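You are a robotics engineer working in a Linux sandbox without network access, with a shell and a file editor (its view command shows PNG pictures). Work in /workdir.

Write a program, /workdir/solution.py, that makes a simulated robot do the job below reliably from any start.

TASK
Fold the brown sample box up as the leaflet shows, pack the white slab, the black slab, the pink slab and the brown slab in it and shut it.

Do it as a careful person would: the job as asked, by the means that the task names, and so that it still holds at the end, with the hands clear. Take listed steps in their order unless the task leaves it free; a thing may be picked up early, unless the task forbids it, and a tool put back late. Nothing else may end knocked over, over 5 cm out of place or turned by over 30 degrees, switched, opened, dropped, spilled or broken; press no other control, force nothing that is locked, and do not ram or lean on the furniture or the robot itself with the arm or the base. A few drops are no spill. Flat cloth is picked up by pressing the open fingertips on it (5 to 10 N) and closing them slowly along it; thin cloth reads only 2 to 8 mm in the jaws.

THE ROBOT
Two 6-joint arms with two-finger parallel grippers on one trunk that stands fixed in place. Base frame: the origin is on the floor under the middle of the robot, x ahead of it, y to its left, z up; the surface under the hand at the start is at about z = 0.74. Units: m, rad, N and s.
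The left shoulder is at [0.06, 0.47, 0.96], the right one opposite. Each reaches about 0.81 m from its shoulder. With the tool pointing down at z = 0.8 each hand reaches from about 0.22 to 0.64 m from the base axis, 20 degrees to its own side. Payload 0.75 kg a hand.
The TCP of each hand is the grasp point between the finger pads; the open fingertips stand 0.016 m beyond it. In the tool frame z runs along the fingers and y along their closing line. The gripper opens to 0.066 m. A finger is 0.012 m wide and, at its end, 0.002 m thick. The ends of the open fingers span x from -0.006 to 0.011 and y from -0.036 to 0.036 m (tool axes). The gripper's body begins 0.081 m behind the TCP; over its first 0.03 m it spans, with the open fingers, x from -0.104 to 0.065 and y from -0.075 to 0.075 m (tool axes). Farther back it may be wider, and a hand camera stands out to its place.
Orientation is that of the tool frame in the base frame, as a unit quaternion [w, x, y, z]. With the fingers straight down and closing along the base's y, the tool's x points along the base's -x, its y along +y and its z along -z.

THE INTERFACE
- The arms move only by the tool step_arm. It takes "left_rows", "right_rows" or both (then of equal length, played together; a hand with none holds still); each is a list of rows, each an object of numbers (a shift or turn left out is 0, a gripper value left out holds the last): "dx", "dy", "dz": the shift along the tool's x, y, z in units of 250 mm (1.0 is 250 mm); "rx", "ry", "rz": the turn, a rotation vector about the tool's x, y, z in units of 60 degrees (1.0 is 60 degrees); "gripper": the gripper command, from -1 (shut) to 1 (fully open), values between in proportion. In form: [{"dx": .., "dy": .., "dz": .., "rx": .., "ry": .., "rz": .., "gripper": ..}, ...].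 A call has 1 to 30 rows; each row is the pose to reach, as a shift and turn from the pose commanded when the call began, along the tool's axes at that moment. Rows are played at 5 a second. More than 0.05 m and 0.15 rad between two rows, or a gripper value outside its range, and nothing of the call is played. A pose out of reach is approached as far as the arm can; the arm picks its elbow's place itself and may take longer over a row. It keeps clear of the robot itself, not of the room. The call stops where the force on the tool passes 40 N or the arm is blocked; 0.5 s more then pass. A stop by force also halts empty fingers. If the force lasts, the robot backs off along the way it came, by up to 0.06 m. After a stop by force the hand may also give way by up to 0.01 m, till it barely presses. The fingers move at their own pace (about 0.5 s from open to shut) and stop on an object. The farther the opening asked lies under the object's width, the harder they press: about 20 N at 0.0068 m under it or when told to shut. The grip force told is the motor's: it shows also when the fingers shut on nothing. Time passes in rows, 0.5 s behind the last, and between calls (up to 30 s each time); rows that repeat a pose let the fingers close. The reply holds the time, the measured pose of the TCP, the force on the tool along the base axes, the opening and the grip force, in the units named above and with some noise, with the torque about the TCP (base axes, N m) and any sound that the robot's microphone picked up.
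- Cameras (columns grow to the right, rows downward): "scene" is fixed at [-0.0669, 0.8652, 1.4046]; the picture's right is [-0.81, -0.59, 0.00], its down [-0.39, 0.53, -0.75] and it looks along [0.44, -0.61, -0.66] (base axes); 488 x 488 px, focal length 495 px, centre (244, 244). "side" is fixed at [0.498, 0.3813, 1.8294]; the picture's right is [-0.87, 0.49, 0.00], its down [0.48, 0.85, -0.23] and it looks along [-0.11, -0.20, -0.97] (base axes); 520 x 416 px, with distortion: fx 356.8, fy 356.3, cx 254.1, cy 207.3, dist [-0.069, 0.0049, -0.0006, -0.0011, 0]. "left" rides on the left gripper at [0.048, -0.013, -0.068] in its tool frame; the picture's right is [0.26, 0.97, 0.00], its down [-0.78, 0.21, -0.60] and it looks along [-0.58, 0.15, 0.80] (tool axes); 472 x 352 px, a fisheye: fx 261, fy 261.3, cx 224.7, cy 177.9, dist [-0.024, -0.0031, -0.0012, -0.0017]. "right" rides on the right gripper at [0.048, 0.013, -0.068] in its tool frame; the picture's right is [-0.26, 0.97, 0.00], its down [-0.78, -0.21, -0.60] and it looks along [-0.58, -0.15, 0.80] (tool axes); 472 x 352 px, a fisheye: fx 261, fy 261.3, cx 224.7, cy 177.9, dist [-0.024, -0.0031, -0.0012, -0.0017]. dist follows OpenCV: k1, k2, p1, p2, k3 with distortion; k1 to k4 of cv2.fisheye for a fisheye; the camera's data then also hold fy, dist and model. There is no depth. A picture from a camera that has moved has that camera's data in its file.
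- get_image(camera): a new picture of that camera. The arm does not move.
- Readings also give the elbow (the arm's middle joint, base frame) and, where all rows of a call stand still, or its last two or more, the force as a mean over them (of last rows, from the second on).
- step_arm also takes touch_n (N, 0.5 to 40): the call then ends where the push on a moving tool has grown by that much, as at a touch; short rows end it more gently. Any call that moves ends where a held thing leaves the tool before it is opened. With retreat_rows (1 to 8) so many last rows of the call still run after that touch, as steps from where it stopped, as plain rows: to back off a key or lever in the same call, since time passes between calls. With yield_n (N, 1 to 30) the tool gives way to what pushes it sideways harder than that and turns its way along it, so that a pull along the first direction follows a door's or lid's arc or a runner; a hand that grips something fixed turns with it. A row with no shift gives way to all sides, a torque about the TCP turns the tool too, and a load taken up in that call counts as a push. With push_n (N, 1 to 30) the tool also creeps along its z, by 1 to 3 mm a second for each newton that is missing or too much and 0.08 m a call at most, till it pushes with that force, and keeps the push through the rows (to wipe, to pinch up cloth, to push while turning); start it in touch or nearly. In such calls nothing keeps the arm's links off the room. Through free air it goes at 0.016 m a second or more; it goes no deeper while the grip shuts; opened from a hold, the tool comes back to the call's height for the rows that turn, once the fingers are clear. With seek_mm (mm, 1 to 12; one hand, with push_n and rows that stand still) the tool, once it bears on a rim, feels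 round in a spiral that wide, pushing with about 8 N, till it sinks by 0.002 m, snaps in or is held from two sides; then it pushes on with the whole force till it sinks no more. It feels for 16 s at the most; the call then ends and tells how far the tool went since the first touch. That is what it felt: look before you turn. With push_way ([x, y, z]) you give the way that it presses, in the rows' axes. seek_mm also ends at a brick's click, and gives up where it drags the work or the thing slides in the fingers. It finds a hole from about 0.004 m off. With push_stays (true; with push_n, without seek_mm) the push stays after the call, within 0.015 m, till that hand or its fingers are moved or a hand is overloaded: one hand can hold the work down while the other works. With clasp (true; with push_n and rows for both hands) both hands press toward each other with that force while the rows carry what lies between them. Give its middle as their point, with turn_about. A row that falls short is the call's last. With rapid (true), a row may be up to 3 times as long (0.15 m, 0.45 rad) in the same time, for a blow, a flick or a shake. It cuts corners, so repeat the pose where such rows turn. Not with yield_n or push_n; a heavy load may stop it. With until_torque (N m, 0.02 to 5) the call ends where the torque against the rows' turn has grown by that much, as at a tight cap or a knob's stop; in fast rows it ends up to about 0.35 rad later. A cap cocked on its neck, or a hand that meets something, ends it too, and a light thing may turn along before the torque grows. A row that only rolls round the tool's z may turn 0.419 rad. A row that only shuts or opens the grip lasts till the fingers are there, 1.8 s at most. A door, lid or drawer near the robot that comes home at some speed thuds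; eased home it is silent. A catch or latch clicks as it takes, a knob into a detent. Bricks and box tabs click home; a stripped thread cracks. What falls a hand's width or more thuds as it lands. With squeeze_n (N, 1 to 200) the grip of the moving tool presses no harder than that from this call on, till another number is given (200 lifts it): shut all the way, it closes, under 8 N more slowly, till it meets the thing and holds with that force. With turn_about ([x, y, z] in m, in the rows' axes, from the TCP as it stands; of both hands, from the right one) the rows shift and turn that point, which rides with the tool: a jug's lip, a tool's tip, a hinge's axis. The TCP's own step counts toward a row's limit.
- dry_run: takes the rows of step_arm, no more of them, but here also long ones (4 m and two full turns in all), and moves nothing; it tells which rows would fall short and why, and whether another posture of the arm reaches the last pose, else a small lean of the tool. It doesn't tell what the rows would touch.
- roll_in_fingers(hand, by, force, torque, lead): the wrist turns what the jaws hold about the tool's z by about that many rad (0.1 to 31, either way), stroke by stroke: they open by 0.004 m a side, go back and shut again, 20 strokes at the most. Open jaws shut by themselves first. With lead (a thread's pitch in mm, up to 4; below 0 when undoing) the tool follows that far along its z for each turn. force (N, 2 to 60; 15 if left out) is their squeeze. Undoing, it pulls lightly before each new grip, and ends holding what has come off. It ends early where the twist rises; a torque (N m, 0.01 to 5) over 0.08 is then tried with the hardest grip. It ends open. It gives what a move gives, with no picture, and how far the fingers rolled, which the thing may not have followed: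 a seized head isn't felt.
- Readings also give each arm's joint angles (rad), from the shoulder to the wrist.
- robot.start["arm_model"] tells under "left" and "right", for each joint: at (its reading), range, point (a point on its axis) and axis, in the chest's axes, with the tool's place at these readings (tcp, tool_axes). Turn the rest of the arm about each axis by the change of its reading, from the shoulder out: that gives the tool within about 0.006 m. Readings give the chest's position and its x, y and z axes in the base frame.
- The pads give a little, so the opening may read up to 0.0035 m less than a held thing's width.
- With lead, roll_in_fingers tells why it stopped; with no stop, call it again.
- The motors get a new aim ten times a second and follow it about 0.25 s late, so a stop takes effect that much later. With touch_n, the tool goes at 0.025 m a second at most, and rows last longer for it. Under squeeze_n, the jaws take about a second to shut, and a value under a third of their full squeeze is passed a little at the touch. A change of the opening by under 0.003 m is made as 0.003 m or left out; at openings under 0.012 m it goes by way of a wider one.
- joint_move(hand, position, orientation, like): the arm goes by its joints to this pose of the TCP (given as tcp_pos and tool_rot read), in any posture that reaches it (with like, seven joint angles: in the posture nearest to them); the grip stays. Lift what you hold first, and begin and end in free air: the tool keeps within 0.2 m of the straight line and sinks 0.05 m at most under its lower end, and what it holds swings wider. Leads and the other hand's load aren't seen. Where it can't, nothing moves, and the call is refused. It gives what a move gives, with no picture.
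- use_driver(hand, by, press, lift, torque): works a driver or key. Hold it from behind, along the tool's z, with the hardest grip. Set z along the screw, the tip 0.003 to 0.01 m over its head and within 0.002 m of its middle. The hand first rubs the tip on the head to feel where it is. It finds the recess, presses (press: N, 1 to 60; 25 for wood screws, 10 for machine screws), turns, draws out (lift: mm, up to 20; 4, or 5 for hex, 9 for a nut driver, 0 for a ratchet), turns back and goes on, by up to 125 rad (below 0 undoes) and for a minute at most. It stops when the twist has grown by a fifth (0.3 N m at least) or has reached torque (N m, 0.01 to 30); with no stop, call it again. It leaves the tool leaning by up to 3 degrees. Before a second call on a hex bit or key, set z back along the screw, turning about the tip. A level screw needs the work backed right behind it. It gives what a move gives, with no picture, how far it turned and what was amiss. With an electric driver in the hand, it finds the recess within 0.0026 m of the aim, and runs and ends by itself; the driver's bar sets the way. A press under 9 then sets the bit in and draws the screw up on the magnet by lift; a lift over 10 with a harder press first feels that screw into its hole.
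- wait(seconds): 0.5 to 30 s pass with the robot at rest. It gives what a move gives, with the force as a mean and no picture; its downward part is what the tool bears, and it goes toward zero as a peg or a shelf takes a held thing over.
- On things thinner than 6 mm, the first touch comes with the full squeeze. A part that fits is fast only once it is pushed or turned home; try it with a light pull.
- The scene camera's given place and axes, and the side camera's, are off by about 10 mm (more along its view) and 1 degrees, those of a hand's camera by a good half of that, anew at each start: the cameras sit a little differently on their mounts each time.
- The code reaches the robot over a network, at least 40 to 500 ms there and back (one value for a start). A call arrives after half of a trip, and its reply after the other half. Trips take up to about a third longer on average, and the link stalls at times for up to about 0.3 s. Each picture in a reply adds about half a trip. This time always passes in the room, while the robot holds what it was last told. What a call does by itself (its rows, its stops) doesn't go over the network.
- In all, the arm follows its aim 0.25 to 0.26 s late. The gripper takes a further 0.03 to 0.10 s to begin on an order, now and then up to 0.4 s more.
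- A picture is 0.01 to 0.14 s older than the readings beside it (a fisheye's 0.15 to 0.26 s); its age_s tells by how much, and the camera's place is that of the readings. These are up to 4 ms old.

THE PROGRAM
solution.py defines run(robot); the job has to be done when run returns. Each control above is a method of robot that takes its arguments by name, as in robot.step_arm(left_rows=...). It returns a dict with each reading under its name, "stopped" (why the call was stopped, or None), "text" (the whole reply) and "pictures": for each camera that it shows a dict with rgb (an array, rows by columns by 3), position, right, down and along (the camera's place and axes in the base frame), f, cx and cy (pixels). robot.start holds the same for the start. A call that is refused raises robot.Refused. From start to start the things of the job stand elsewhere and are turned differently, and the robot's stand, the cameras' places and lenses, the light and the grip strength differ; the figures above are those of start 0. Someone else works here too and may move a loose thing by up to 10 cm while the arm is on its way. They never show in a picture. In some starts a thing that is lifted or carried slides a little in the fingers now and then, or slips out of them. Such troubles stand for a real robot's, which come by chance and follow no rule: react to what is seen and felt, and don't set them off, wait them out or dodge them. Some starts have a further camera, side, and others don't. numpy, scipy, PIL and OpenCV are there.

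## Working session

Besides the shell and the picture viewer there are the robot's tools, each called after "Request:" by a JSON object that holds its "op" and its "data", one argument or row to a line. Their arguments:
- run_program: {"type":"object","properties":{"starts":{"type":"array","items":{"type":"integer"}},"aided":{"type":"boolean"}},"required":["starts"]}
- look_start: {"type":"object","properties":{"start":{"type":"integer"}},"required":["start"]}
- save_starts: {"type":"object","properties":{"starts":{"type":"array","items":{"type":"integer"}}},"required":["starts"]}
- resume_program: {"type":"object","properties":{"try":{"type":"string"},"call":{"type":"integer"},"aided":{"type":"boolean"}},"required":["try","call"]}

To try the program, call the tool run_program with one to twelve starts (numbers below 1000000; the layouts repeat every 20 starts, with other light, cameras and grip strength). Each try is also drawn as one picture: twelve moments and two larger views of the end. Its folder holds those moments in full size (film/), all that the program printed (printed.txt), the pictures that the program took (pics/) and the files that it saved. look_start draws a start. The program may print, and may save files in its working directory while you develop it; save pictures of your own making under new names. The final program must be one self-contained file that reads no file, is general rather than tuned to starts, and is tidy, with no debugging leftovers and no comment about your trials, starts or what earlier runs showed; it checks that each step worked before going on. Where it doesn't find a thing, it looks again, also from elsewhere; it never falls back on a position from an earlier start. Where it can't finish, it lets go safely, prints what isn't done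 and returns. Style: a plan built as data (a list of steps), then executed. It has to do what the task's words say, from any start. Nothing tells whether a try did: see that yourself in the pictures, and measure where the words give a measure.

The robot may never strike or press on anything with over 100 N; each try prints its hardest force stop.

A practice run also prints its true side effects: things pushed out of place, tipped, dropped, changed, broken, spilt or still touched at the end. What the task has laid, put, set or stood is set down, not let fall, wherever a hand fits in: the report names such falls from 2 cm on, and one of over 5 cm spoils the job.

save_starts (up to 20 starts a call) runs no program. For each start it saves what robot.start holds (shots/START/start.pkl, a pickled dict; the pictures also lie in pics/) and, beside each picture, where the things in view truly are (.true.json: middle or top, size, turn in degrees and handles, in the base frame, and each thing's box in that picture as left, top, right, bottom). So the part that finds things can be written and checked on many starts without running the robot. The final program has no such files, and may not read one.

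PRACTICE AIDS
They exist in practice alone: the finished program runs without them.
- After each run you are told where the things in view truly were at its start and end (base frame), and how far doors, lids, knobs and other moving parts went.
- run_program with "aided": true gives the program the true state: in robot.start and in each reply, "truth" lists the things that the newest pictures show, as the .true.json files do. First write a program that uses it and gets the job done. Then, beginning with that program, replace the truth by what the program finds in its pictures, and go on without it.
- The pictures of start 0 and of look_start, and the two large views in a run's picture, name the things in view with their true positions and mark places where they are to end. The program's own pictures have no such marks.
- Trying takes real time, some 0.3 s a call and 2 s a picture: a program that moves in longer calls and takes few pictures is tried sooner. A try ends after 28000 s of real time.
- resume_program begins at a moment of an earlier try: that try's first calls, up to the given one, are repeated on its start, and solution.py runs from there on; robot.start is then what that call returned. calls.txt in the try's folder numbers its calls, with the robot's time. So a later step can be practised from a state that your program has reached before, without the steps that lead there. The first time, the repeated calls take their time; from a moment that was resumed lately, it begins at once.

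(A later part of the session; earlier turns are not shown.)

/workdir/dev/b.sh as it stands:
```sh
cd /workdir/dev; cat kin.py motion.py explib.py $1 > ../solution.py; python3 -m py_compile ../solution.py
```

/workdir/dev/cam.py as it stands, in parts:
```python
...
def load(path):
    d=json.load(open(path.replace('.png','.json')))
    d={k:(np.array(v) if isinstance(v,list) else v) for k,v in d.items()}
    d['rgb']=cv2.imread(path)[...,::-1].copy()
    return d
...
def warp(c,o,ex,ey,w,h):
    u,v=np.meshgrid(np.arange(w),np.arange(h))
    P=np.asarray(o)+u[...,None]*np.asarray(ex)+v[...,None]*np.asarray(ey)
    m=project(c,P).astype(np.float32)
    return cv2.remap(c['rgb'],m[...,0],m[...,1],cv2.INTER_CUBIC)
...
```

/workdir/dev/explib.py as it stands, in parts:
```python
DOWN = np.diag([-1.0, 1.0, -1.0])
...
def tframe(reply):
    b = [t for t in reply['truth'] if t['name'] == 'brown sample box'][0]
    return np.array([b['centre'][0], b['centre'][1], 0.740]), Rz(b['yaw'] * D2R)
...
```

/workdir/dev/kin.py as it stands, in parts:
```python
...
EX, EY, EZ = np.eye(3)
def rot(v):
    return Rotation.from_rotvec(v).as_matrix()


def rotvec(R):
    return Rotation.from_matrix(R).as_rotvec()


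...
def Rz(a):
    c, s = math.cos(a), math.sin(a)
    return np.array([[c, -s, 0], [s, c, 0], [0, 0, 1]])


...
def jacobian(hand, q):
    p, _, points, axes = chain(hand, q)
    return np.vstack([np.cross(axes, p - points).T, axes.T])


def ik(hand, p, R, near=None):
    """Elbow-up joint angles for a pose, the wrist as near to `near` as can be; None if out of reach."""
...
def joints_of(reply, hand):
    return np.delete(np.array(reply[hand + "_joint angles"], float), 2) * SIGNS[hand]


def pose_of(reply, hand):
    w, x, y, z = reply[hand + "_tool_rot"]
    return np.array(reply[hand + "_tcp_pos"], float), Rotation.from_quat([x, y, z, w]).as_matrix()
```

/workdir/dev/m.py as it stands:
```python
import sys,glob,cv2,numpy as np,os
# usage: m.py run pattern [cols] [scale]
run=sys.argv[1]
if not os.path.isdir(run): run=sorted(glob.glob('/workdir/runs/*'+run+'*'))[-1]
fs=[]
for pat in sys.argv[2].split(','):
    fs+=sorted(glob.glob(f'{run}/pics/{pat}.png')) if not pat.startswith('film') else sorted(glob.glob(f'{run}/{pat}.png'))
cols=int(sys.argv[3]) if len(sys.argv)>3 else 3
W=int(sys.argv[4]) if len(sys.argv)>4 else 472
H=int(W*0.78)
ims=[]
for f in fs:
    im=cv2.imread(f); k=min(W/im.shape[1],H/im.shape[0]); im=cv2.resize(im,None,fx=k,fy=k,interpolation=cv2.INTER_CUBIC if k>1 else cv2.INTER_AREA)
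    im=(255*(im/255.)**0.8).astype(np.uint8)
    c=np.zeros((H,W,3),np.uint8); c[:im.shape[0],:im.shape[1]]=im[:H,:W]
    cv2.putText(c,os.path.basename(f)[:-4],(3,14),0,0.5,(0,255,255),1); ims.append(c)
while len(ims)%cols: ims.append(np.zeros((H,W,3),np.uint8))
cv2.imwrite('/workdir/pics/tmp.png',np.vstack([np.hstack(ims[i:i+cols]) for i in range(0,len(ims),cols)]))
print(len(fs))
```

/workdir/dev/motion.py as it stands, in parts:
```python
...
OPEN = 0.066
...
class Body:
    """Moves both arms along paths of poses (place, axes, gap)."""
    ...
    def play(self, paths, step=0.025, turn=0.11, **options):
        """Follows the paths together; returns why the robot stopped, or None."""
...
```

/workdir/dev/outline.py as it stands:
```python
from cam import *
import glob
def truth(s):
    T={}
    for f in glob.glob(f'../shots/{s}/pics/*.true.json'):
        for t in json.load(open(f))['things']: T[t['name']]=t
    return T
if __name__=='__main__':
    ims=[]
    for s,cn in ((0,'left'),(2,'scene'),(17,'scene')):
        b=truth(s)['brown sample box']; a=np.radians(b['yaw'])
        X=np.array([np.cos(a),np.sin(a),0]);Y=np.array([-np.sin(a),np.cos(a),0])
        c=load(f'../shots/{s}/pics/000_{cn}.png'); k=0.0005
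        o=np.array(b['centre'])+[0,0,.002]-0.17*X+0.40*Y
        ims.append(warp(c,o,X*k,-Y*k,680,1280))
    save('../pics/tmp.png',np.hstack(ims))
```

```bash
cd /workdir/dev; head -14 ../runs/006_start11/printed.txt | cut -c1-150; cat ../runs/006_start11/calls.txt | head -24 | cut -c1-400; python3 m.py 006_start11 '0[0-9][1-9]_left,0[1-9]0_left' 4 420
```

```text
RS         err [-2 -1 -1] F [ 3 -2  5] gap 66.0 | box [0.375, 0.269, 0.741] y1.0 t0  
press      err [0 0 0] F [ 2 -2  4] gap 65.0 | box [0.375, 0.269, 0.741] y1.0 t0  stopped in row 5 (left hand): the force on the tool passed i
close      err [ 8 -2 25] F [ 5  0 22] gap 54.2 | box [0.375, 0.269, 0.741] y1.0 t0  
0.0
roll5      err [ 9 -2 25] F [ 9 -3 10] gap 56.0 | box [0.375, 0.269, 0.741] y1.0 t0  
roll10     err [10 -3 26] F [ 8 -3  8] gap 55.6 | box [0.375, 0.269, 0.742] y1.0 t0  
roll20     err [ 9 -3 27] F [ 6 -3  9] gap 55.4 | box [0.376, 0.268, 0.742] y1.0 t0  
roll30     err [10 -4 25] F [ 6 -4  5] gap 52.0 | box [0.381, 0.266, 0.742] y2.0 t0  
roll40     err [ 9 -4 23] F [ 0  1 12] gap 51.8 | box [0.384, 0.265, 0.741] y2.0 t0  
open       err [10 -6 25] F [-7  2  0] gap 66.0 | box [0.384, 0.264, 0.742] y2.0 t0 RS=0 RFE=0 FW=0 
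off        err [ 5 -2 14] F [ 9 -7 -9] gap 66.0 | box [0.383, 0.264, 0.742] y2.0 t0 RS=0 RFE=0 FW=0 
LS         err [-3  0  3] F [ 1 -4  5] gap 66.0 | box [0.383, 0.264, 0.742] y2.0 t0 RS=0 FW=0 
press      err [0 0 0] F [-4  3 10] gap 66.0 | box [0.383, 0.264, 0.741] y2.0 t0 RS=0 FW=0 stopped in row 5 (left hand): the force on the tool passed 
close      err [0 0 0] F [ 0 -1  7] gap 59.6 | box [0.384, 0.263, 0.741] y2.0 t0 LS=0 RS=0 FW=0 stopped in row 8 (left hand): the force on the tool pa
1 2.5 s step_arm
2 3.0 s get_image
3 9.2 s step_arm
4 10.5 s step_arm
5 12.4 s step_arm
6 12.9 s get_image
7 16.0 s step_arm
8 16.5 s get_image
9 18.3 s step_arm
10 19.9 s step_arm
11 21.9 s step_arm
12 24.0 s step_arm
13 26.0 s step_arm
14 26.5 s get_image
15 28.4 s step_arm
16 30.0 s step_arm
17 34.2 s step_arm
18 35.5 s step_arm
19 37.3 s step_arm
20 37.8 s get_image
21 40.4 s step_arm
22 40.9 s get_image
23 43.3 s step_arm
24 45.4 s step_arm
10
```

View /workdir/pics/tmp.png

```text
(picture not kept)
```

```bash
cd /workdir/dev
python3 -c "
from kin import *
import pickle
np.set_printoptions(linewidth=200,suppress=True,precision=2)
for s in (0,1):
  log=pickle.load(open(f'../runs/003_start{s}/log.pkl','rb'))
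  for h in ('left','right'):
    for name in ('pinv','inv6','first3'):
        A=[];b=[]
        for q,r in log[3:]:
            qm=joints_of(r,h); e=q[h]-qm; J=jacobian(h,qm)
            if name=='pinv': M=np.linalg.pinv(J[:3].T)
            elif name=='inv6': M=np.linalg.inv(J.T)[:3]
            else: M=np.c_[np.linalg.inv(J[:3,:3].T),np.zeros((3,3))]
            A.append(np.c_[-M*e,M[:,1:3]]); b.append(r[h+'_wrist_force'])
        A=np.vstack(A);b=np.concatenate(b)
        x=np.linalg.lstsq(A,b,rcond=None)[0]
        print(s,h,name,x,'res',np.std(A@x-b).round(2),np.std(b).round(2))
"

```

```text
0 left pinv [ 42.73  88.82 452.87  50.95 105.02  -0.    -0.99  -2.11] res 2.82 5.68
0 left inv6 [  32.88  114.87  168.19 -161.31   14.93   -0.99   -1.56   -0.72] res 2.22 5.68
0 left first3 [ 32.94  61.95 226.63  -0.     0.     0.    -0.41  -0.73] res 3.26 5.68
0 right pinv [ 41.45 100.87 549.36  80.96  90.62   0.    -1.34  -3.05] res 3.25 6.51
0 right inv6 [ 59.35 110.1  192.97  97.31   9.67  -4.29  -1.6   -0.86] res 2.6 6.51
0 right first3 [ 35.82  72.2  272.59   0.     0.     0.    -0.75  -1.24] res 3.66 6.51
1 left pinv [ 45.23  90.32 534.52  23.61  86.93   0.    -0.87  -2.53] res 2.64 5.8
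1 left inv6 [ 36.86 114.87 207.18  44.13  27.87   4.79  -1.35  -0.82] res 1.84 5.8
1 left first3 [ 34.69  66.02 271.27   0.     0.     0.    -0.41  -0.96] res 3.13 5.8
1 right pinv [ 50.28 104.68 531.3   55.95 168.47   0.    -1.49  -3.15] res 3.21 6.71
1 right inv6 [  68.61  122.11  176.76 -128.91   -3.21   -2.19   -1.87   -0.86] res 2.04 6.71
1 right first3 [ 41.48  78.33 248.01   0.     0.     0.    -0.87  -1.19] res 3.65 6.71
```

```bash
cd /workdir/dev
cat > chroma.py <<'EOF'
from cam import *
from outline import truth
ims=[];W=[]
for s in range(20):
    b=truth(s)['brown sample box']; a=np.radians(b['yaw'])
    X=np.array([np.cos(a),np.sin(a),0]);Y=np.array([-np.sin(a),np.cos(a),0])
    for cn in ('scene','left'):
        c=load(f'../shots/{s}/pics/000_{cn}.png'); k=0.003
        o=np.array(b['centre'])+[0,0,.002]-0.22*X+0.44*Y
        im=warp(c,o,X*k,-Y*k,146,240).astype(float)
        l=np.log(cv2.GaussianBlur(im,(0,0),0.8)+4)
        f=(l[...,0]-l[...,1])-0.3*(l[...,1]-l[...,2])
        f=f-np.median(f[100:170,50:100])
        if s<12: ims.append(np.clip(180+f*1500,0,255).astype(np.uint8))
cv2.imwrite('../pics/tmp.png',np.vstack([np.hstack(ims[i:i+12]) for i in (0,12)]))
EOF
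python3 chroma.py
```

```text
(no output)
```

View /workdir/pics/tmp.png

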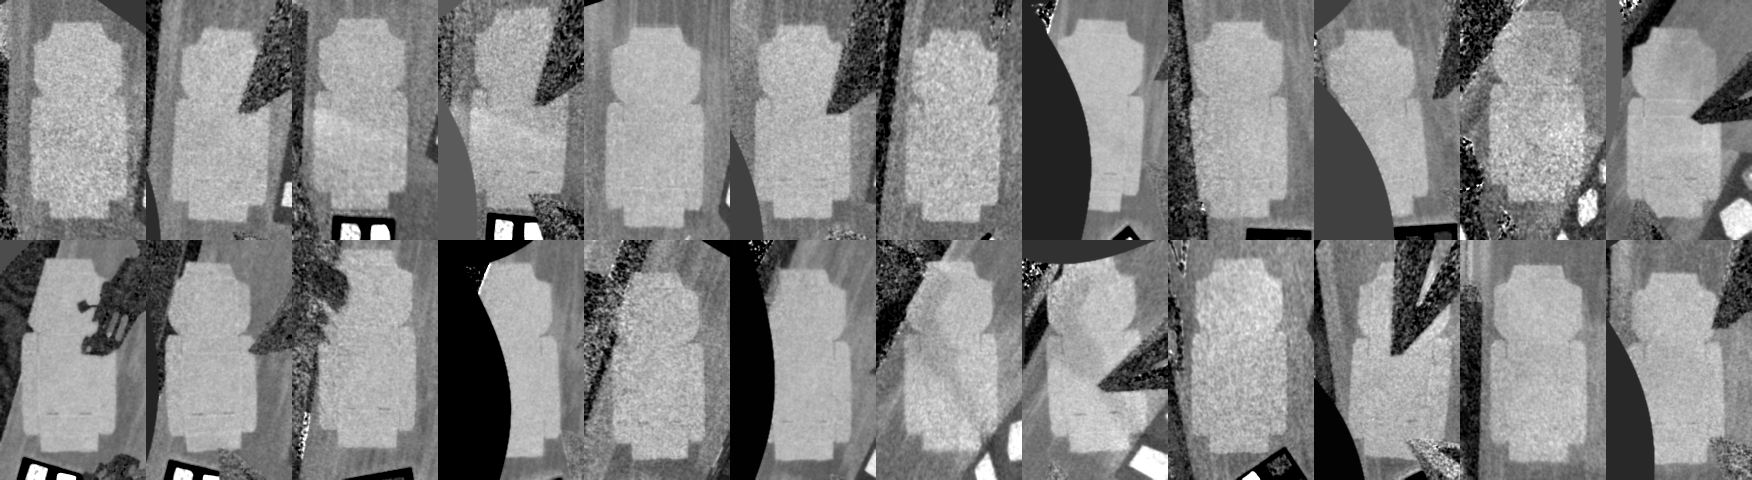

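```bash
cd /workdir/dev
cat > vis0.py <<'EOF'
import cv2
from kin import *
class View:
    def __init__(s, pic):
        s.pic = pic
        s.t = np.array(pic['position'], float)
        u, _, vt = np.linalg.svd(np.array([pic['right'], pic['down'], pic['along']], float).T); s.R = u @ vt
        l = np.log(cv2.GaussianBlur(pic['rgb'].astype(np.float32), (0, 0), 0.8) + 4)
        s.red = l[..., 0] - 1.3 * l[..., 1] + 0.3 * l[..., 2]
        s.lum = l.mean(2)
        s.ok = (l[..., 0] - l[..., 2] > 0.2).astype(np.float32)
    def pix(s, q):
        c = s.pic; x, y, z = q[..., 0], q[..., 1], q[..., 2]
        if c.get('model') == 'fisheye':
            r = np.hypot(x, y) + 1e-12; th = np.minimum(np.arctan2(r, z), 1.5); k = c['dist']; t2 = th * th
            td = th * (1 + t2 * (k[0] + t2 * (k[1] + t2 * (k[2] + t2 * k[3]))))
            u, v = x / r * td, y / r * td
        else:
            u, v = x / z, y / z
            if 'dist' in c:
                k1, k2, p1, p2, k3 = c['dist']; r2 = u * u + v * v; g = 1 + r2 * (k1 + r2 * (k2 + r2 * k3))
                u, v = u * g + 2 * p1 * u * v + p2 * (r2 + 2 * u * u), v * g + p1 * (r2 + 2 * v * v) + 2 * p2 * u * v
        return np.stack([c['f'] * u + c['cx'], c.get('fy', c['f']) * v + c['cy']], -1)
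    def project(s, P): return s.pix((P - s.t) @ s.R)
def sample(im, uv):
    uv = uv.astype(np.float32)
    return cv2.remap(im, uv[..., 0], uv[..., 1], cv2.INTER_LINEAR)
HALF = [(0, -.204), (.086, -.204), (.086, -.151), (.131, -.151), (.140, -.135), (.1415, -.093), (.1415, .093), (.140, .135), (.131, .151), (.09, .151), (.112, .170), (.127, .2), (.127, .307), (.087, .326), (.081, .33), (.070, .372), (0, .372)]
POLY = np.array(HALF + [(-x, y) for x, y in HALF[::-1]][1:-1])
CRE = [((-.085, y), (.085, y)) for y in (-.0965, .0965, .147, .330)] + [((s * .0915, -.09), (s * .0915, .09)) for s in (1, -1)] + [((s * .087, .155), (s * .087, .325)) for s in (1, -1)]
def samples():
    P, T, K = [], [], []
    for kind, segs in ((0, zip(POLY, np.roll(POLY, -1, 0))), (1, CRE)):
        for a, b in segs:
            a, b = np.array(a), np.array(b); L = np.linalg.norm(b - a); n = int(L / 0.008)
            for i in range(n):
                P.append(np.r_[a + (b - a) * (i + .5) / n, 0.003 if kind else 0.0015]); T.append(np.r_[(b - a) / L, 0]); K.append(kind)
    return np.array(P), np.array(T), np.array(K)
P0, T0, K0 = samples()
def refine(v, reach):
    for r in reach:
        uv = v.project(P0); t = v.project(P0 + T0 * .003) - v.project(P0 - T0 * .003)
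        out = v.project(P0 + np.cross(T0, EZ) * .002) - uv
        n = np.c_[t[:, 1], -t[:, 0]]; n /= np.linalg.norm(n, axis=1)[:, None]; n *= np.sign((n * out).sum(1))[:, None]
        d = np.arange(-r - 4, r + 4.1, 0.5)
        def prof(im): return sum(sample(im, uv[:, None] + a * t[:, None] + d[None, :, None] * n[:, None]) for a in (-.6, -.3, 0, .3, .6)) / 5
        from scipy.ndimage import gaussian_filter1d as gf, minimum_filter1d as mf
        resp = np.where(K0[:, None] == 0, -gf(prof(v.red), 2.5, axis=1, order=1) / 0.004, gf(prof(v.lum), 2.5, axis=1, order=2) / 0.004)
        resp *= mf(prof(v.ok), 13, axis=1) > 0.95
        resp = resp[:, 8:-8]; dd = d[8:-8]
        i = np.argmax(np.minimum(resp, 3) * np.exp(-.5 * (dd / r) ** 2), 1); w = np.clip(resp[np.arange(len(i)), i] - 0.3, 0, 1)
        if r > 5: w *= K0 == 0
        tgt = uv + dd[i][:, None] * n
        for it in range(4):
            q = (P0 - v.t) @ v.R; e = ((v.pix(q) - tgt) * n).sum(1)
            J = np.array([((v.pix(q + 1e-5 * dq) - v.pix(q)) * n).sum(1) / 1e-5 for dq in list(np.eye(3)) + [np.cross(a, q) for a in np.eye(3)]]).T
            ww = w / (1 + (e / max(0.7, r / 4)) ** 2)
            x = -np.linalg.solve(J.T @ (J * ww[:, None]) + np.diag([1e3] * 3 + [1e2] * 3), J.T @ (ww * e))
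            Rn = v.R @ rot(x[3:]).T; v.t = v.t - Rn @ x[:3]; v.R = Rn
    return w, e
def coarse(v, k=0.004):
    gx, gy = np.meshgrid(np.arange(-.24, .24, k), np.arange(-.3, .47, k))
    uv = v.project(np.dstack([gx, gy, gx * 0]))
    ok = sample(v.ok, uv); f = sample(v.red, uv); m = np.median(f[ok > .5])
    f = np.clip(f - m, -.05, .05) * ok
    t = np.zeros((int(.64 / k), int(.34 / k)), np.uint8); cv2.fillPoly(t, [np.round((POLY + [.17, .235]) / k).astype(np.int32)], 1)
    t = t.astype(np.float32); t = t - cv2.GaussianBlur(t, (0, 0), 3)
    sc = cv2.matchTemplate(f, t, cv2.TM_CCORR); j, i = np.unravel_index(sc.argmax(), sc.shape)
    v.t = v.t - [-.24 + i * k + .17, -.3 + j * k + .235, 0]
def boxview(pic, b):
    v = View(pic); Rb = Rz(np.radians(b['yaw'])); o = np.r_[b['centre'][:2], 0.74]
    v.t = Rb.T @ (v.t - o); v.R = Rb.T @ v.R
    return v
if __name__ == '__main__':
    import pickle
    from outline import truth
    k = 0.0005; gx, gy = np.meshgrid(np.arange(-.16, .16, k), np.arange(.39, -.22, -k)); A = 0; A2 = 0; W = 0
    for s in range(20):
        st = pickle.load(open(f'../shots/{s}/start.pkl', 'rb'))
        for cn in ('left', 'scene'):
            v = boxview(st['pictures'][cn], truth(s)['brown sample box']); t0, R0 = v.t.copy(), v.R.copy()
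            coarse(v); w, e = refine(v, (12, 8, 5, 3, 2, 2))
            good = (w * (abs(e) < 1)).sum()
            if s < 10: print(s, cn, int(good), ((v.t - t0) * 1000).round(), np.degrees(rotvec(v.R @ R0.T)).round(1))
            if good > 110:
                uv = v.project(np.dstack([gx, gy, gx * 0 + .002])); ok = cv2.erode(sample(v.ok, uv), np.ones((9, 9))) * (2 if cn == 'left' else 1)
                l = sample(v.lum, uv); l = l - cv2.GaussianBlur(l * ok, (0, 0), 25) / (cv2.GaussianBlur(ok, (0, 0), 25) + 1e-6)
                r = sample(v.red, uv); r -= np.median(r[600:950, 160:480])
                A = A + l * ok; A2 = A2 + r * ok; W = W + ok
    np.savez('avg.npz', lum=A / W, red=A2 / W)
    im = np.hstack([np.clip(128 + A / W * 700, 0, 255), np.clip(200 + A2 / W * 3000, 0, 255)]).astype(np.uint8)
    cv2.imwrite('../pics/tmp.png', im)
EOF
python3 vis0.py
```

```text
0 left 182 [  3.  -3. -11.] [ 1.3 -0.6  3.2]
0 scene 259 [ 1. -1. -3.] [ 0.2  0.5 -0.5]
1 left 172 [-0. -0.  5.] [-2.8  2.4  1.3]
1 scene 269 [ 4. -9. -4.] [-0.5 -0.2  0.5]
2 left 198 [ 2.  5. -6.] [ 0.4 -0.4 -0.1]
2 scene 244 [  9. -11. -23.] [0.2 0.4 0.9]
3 left 149 [-0. -4.  4.] [-0.7  0.1  3.1]
3 scene 267 [20.  5.  0.] [ 0.1 -0.2  1.5]
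4 left 129 [-4. -4. -2.] [ 1.8 -3.9 -4.8]
4 scene 236 [ -9.   9. -17.] [-0.7 -0.6 -0.1]
5 left 175 [14. -8. -0.] [ 1.5 -0.4  1. ]
5 scene 264 [ -7.  -3. -25.] [-1.4  0.3  0.4]
6 left 209 [-5. -2.  3.] [-0.3 -3.2 -1.8]
6 scene 183 [ 6. -1.  0.] [-0.3 -0.3 -0.5]
7 left 90 [ 4.  4. -4.] [ 0.1  0.9 -2.3]
7 scene 241 [-11.  -1. -11.] [-0.6 -0.1  0.8]
8 left 152 [ 2.  7. -1.] [ 1.   0.3 -0.2]
8 scene 263 [  9. -11.  23.] [ 0.4 -0.1 -1.6]
9 left 187 [8. 1. 7.] [ 0.1  2.1 -3.4]
9 scene 234 [9. 5. 5.] [-0.3  0.2 -0.6]
```

View /workdir/pics/tmp.png

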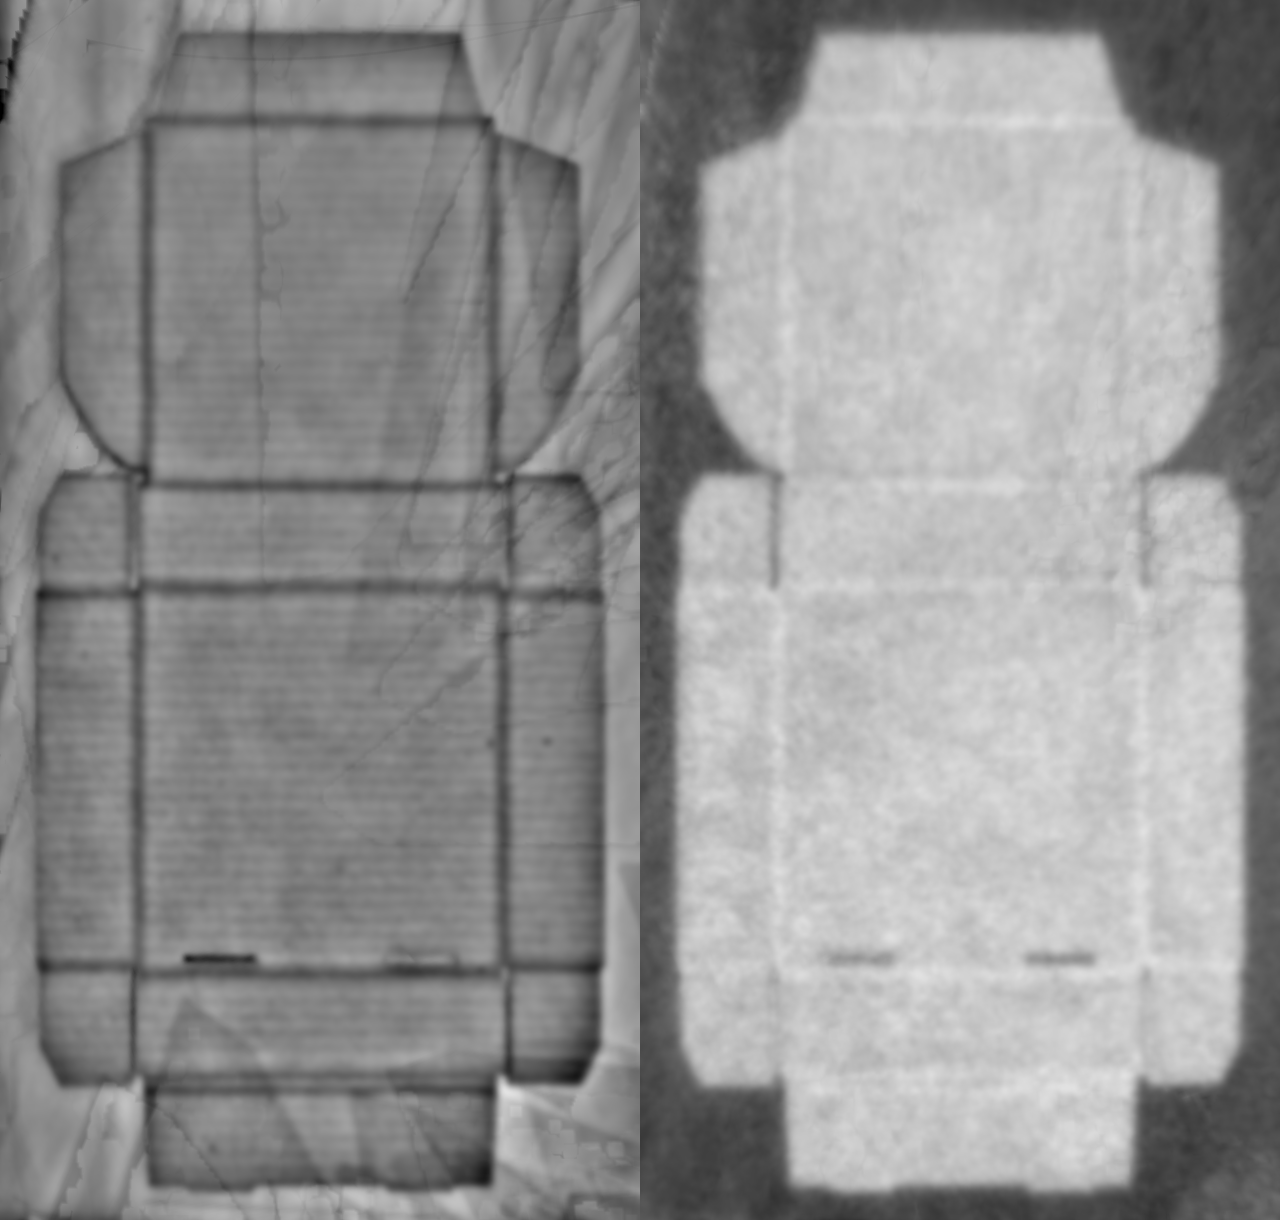

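```bash
cd /workdir/dev
python3 -c "
from vis0 import *
import pickle
ims=[]
for s in (0,1,2,3):
    st=pickle.load(open(f'../shots/{s}/start.pkl','rb'))
    for h in ('left','right'):
        v=View(st['pictures'][h]); p,R=pose_of(st,h)
        if s<2: print(h,(R.T@(v.t-p)).round(4),(R.T@v.R).T.round(4).tolist(),v.pic['f'],v.pic['cx'],v.pic['cy'],v.pic['rgb'].shape)
        for sg in (-1,1):
            c=v.project(p+np.array([[x,sg*y,0.016] for x,y in ((-.006,.033),(.006,.033),(.006,.035),(-.006,.035))])@R.T)
            o=np.round(c.mean(0)).astype(int)-[35,25]
            im=cv2.resize(v.pic['rgb'][o[1]:o[1]+70,o[0]:o[0]+70],None,fx=5,fy=5,interpolation=cv2.INTER_CUBIC)
            im=(255*(im/255.)**.6).astype(np.uint8)
            cv2.polylines(im,[np.round((c-o+.5)*5).astype(np.int32)],True,(0,255,0),1)
            ims.append(im[...,::-1])
cv2.imwrite('../pics/tmp.png',np.vstack([np.hstack(ims[i:i+4]) for i in (0,4,8)]))
for s in range(20):
    st=pickle.load(open(f'../shots/{s}/start.pkl','rb')); print(st['pictures']['left']['f'],end=' ')
"
```

```text
left [ 0.0472 -0.0122 -0.0676] [[0.2568, 0.9665, -0.0002], [-0.7758, 0.206, -0.5964], [-0.5763, 0.1533, 0.8027]] 261.0 224.7 177.9 (352, 472, 3)
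right [ 0.0481  0.0132 -0.0678] [[-0.2563, 0.9666, 0.0014], [-0.7754, -0.2047, -0.5974], [-0.5771, -0.1541, 0.802]] 261.0 224.7 177.9 (352, 472, 3)
left [ 0.0471 -0.012  -0.0675] [[0.2565, 0.9665, 0.0003], [-0.774, 0.2056, -0.5988], [-0.5789, 0.1533, 0.8009]] 261.0 224.7 177.9 (352, 472, 3)
right [ 0.0483  0.013  -0.0677] [[-0.2568, 0.9665, 0.0005], [-0.7749, -0.2056, -0.5977], [-0.5776, -0.1539, 0.8017]] 261.0 224.7 177.9 (352, 472, 3)
261.0 261.0 261.0 261.0 261.0 261.0 261.0 261.0 261.0 261.0 261.0 261.0 261.0 261.0 261.0 261.0 261.0 261.0 261.0 261.0 
```

View /workdir/pics/tmp.png

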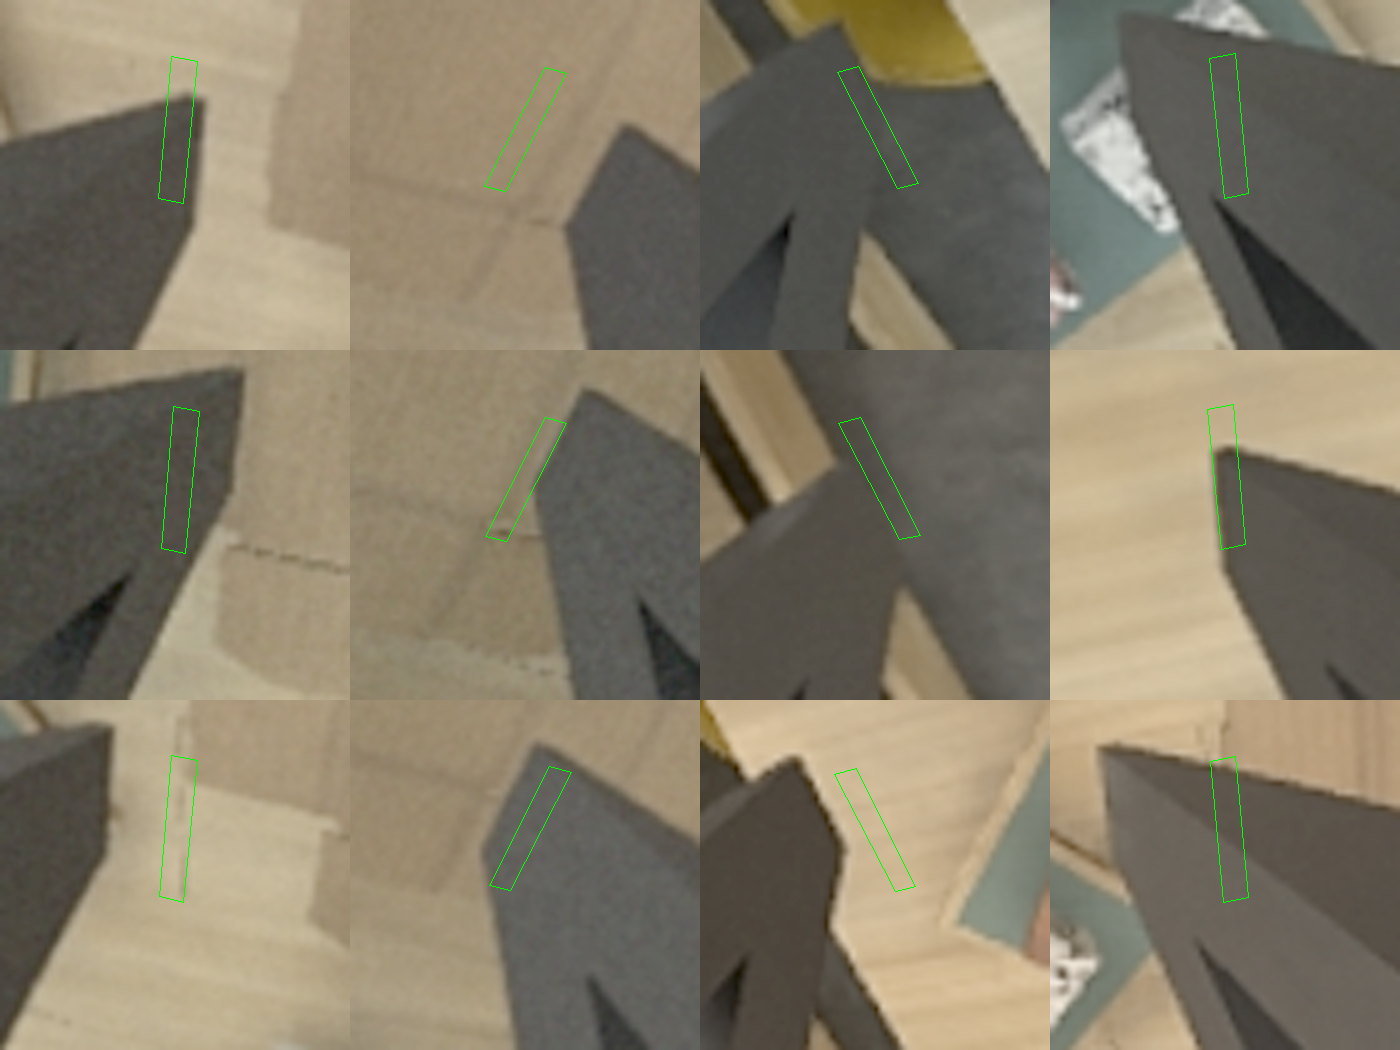

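```bash
cd /workdir/dev && cat > exp_c.py <<'EOF'

import pickle
def run(robot):
    B = Body(robot); L = B.arms['left']
    o, Rb = tframe(robot.start)
    rng = np.random.default_rng(2)
    log = []
    for i in range(30):
        while True:
            R = rot(np.r_[rng.uniform(-.45, .45, 2), 0]) @ Rz(rng.uniform(-2.2, 1.2)) @ DOWN
            p = o + Rb @ np.array([rng.uniform(-.1, .08), rng.uniform(-.12, .2), rng.uniform(.07, .16)])
            q = ik('left', p, R, L.aim_q)
            if q is not None and q[4] > 0.3 and abs(q[3]) < 1.2 and (p - R[:, 2] * .15)[0] < 0.5 and abs(q[5]) < 2.2: break
        B.play({'left': [(p, R, OPEN)]}, step=0.035, turn=0.11)
        r = robot.get_image(camera='left')
        log.append(dict(pic=r['pictures']['left'], reply={k: v for k, v in B.reply.items() if k not in ('truth', 'pictures')}, side=L.side.copy(), aim_q=L.aim_q.copy()))
    pickle.dump((robot.start['truth'], log), open('log.pkl', 'wb'))
EOF
sh b.sh exp_c.py
cat > fingfit.py <<'EOF'
from vis0 import *
import pickle
from scipy.optimize import least_squares
from scipy.ndimage import gaussian_filter1d as gf
def fing(g):
    a, b, c, x0, x1, th = g
    P, T, O = [], [], []
    for s in (-1, 1):
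        for u in (.25, .5, .75): P.append([x0 + (x1 - x0) * u, s * .033, .016]); T.append([1, 0, 0]); O.append([0, -s, 0])
        for d in np.arange(.003, .036, .003):
            P.append([x0 - a * d, s * .033, .016 - d]); T.append([-a, 0, -1]); O.append([-1, -s, 0])
            P.append([x1 + b * d, s * (.033 + th + c * d), .016 - d]); T.append([b, s * c, -1]); O.append([1, 0, 0])
    return np.array(P), np.array(T, float), np.array(O, float)
g = np.array([0.0, 0.3, 0.3, -.006, .006, .002])
V = []
for s in range(20):
    st = pickle.load(open(f'../shots/{s}/start.pkl', 'rb')); v = View(st['pictures']['left']); p, R = pose_of(st, 'left')
    v.t0 = R.T @ (v.t - p); v.R0 = R.T @ v.R; v.x = np.zeros(6); V.append(v)
def setv(v, x): v.t = v.t0 + x[:3]; v.R = rot(x[3:]) @ v.R0
for r in (22, 14, 8, 4, 3):
    obs = []
    P, T, O = fing(g)
    for v in V:
        setv(v, v.x); uv = v.project(P); t = v.project(P + T * .001) - uv; n = np.c_[t[:, 1], -t[:, 0]]; n /= np.linalg.norm(n, axis=1)[:, None]
        n *= np.sign((n * (v.project(P + O * .001) - uv)).sum(1))[:, None]
        d = np.arange(-r - 4, r + 4.1, .25); im = cv2.GaussianBlur(v.pic['rgb'][..., 0].astype(np.float32), (0, 0), .7)
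        resp = gf(sample(im, uv[:, None] + d[None, :, None] * n[:, None]), 3, axis=1, order=1)[:, 16:-16]
        i = resp.argmax(1); obs.append((uv + d[16:-16][i][:, None] * n, n, np.clip(resp.max(1) / 3 - .3, 0, 1)))
    def res(x):
        P = fing(x[:6])[0]; out = [(x[3:6] - [-.006, .006, .002]) / .001]
        for k, (v, (tg, n, w)) in enumerate(zip(V, obs)):
            xx = x[6 + 6 * k:12 + 6 * k]; setv(v, xx); out += [((v.project(P) - tg) * n).sum(1) * w, xx / ([.01] * 3 + [.01] * 3)]
        return np.concatenate(out)
    sol = least_squares(res, np.r_[g, np.concatenate([v.x for v in V])], loss='soft_l1', f_scale=.5, x_scale=.01, max_nfev=12)
    g = sol.x[:6]
    for k, v in enumerate(V): v.x = sol.x[6 + 6 * k:12 + 6 * k]
    print(r, g.round(4), np.median(abs(sol.fun)).round(2), np.percentile(abs(sol.fun), 90).round(2))
X = np.array([v.x for v in V]); print((X.mean(0) * 1000).round(1), (X.std(0) * 1000).round(1))
EOF
python3 fingfit.py
```

```text
22 [ 0.0034  0.2947  0.2986 -0.0045  0.0071  0.0027] 0.97 3.84
14 [ 0.0749  0.2433  0.2857 -0.0047  0.0077 -0.0005] 0.36 1.67
8 [ 0.0826  0.2487  0.2881 -0.0047  0.0076 -0.0007] 0.28 1.53
4 [ 0.1667  0.2497  0.2812 -0.005   0.006  -0.0014] 0.13 0.42
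3 [ 0.1719  0.2537  0.2713 -0.0048  0.006  -0.0012] 0.13 0.44
[-3.5  2.6  0.6 20.  -0.6  3.4] [3.6 3.2 4.5 9.6 7.9 5.5]
```

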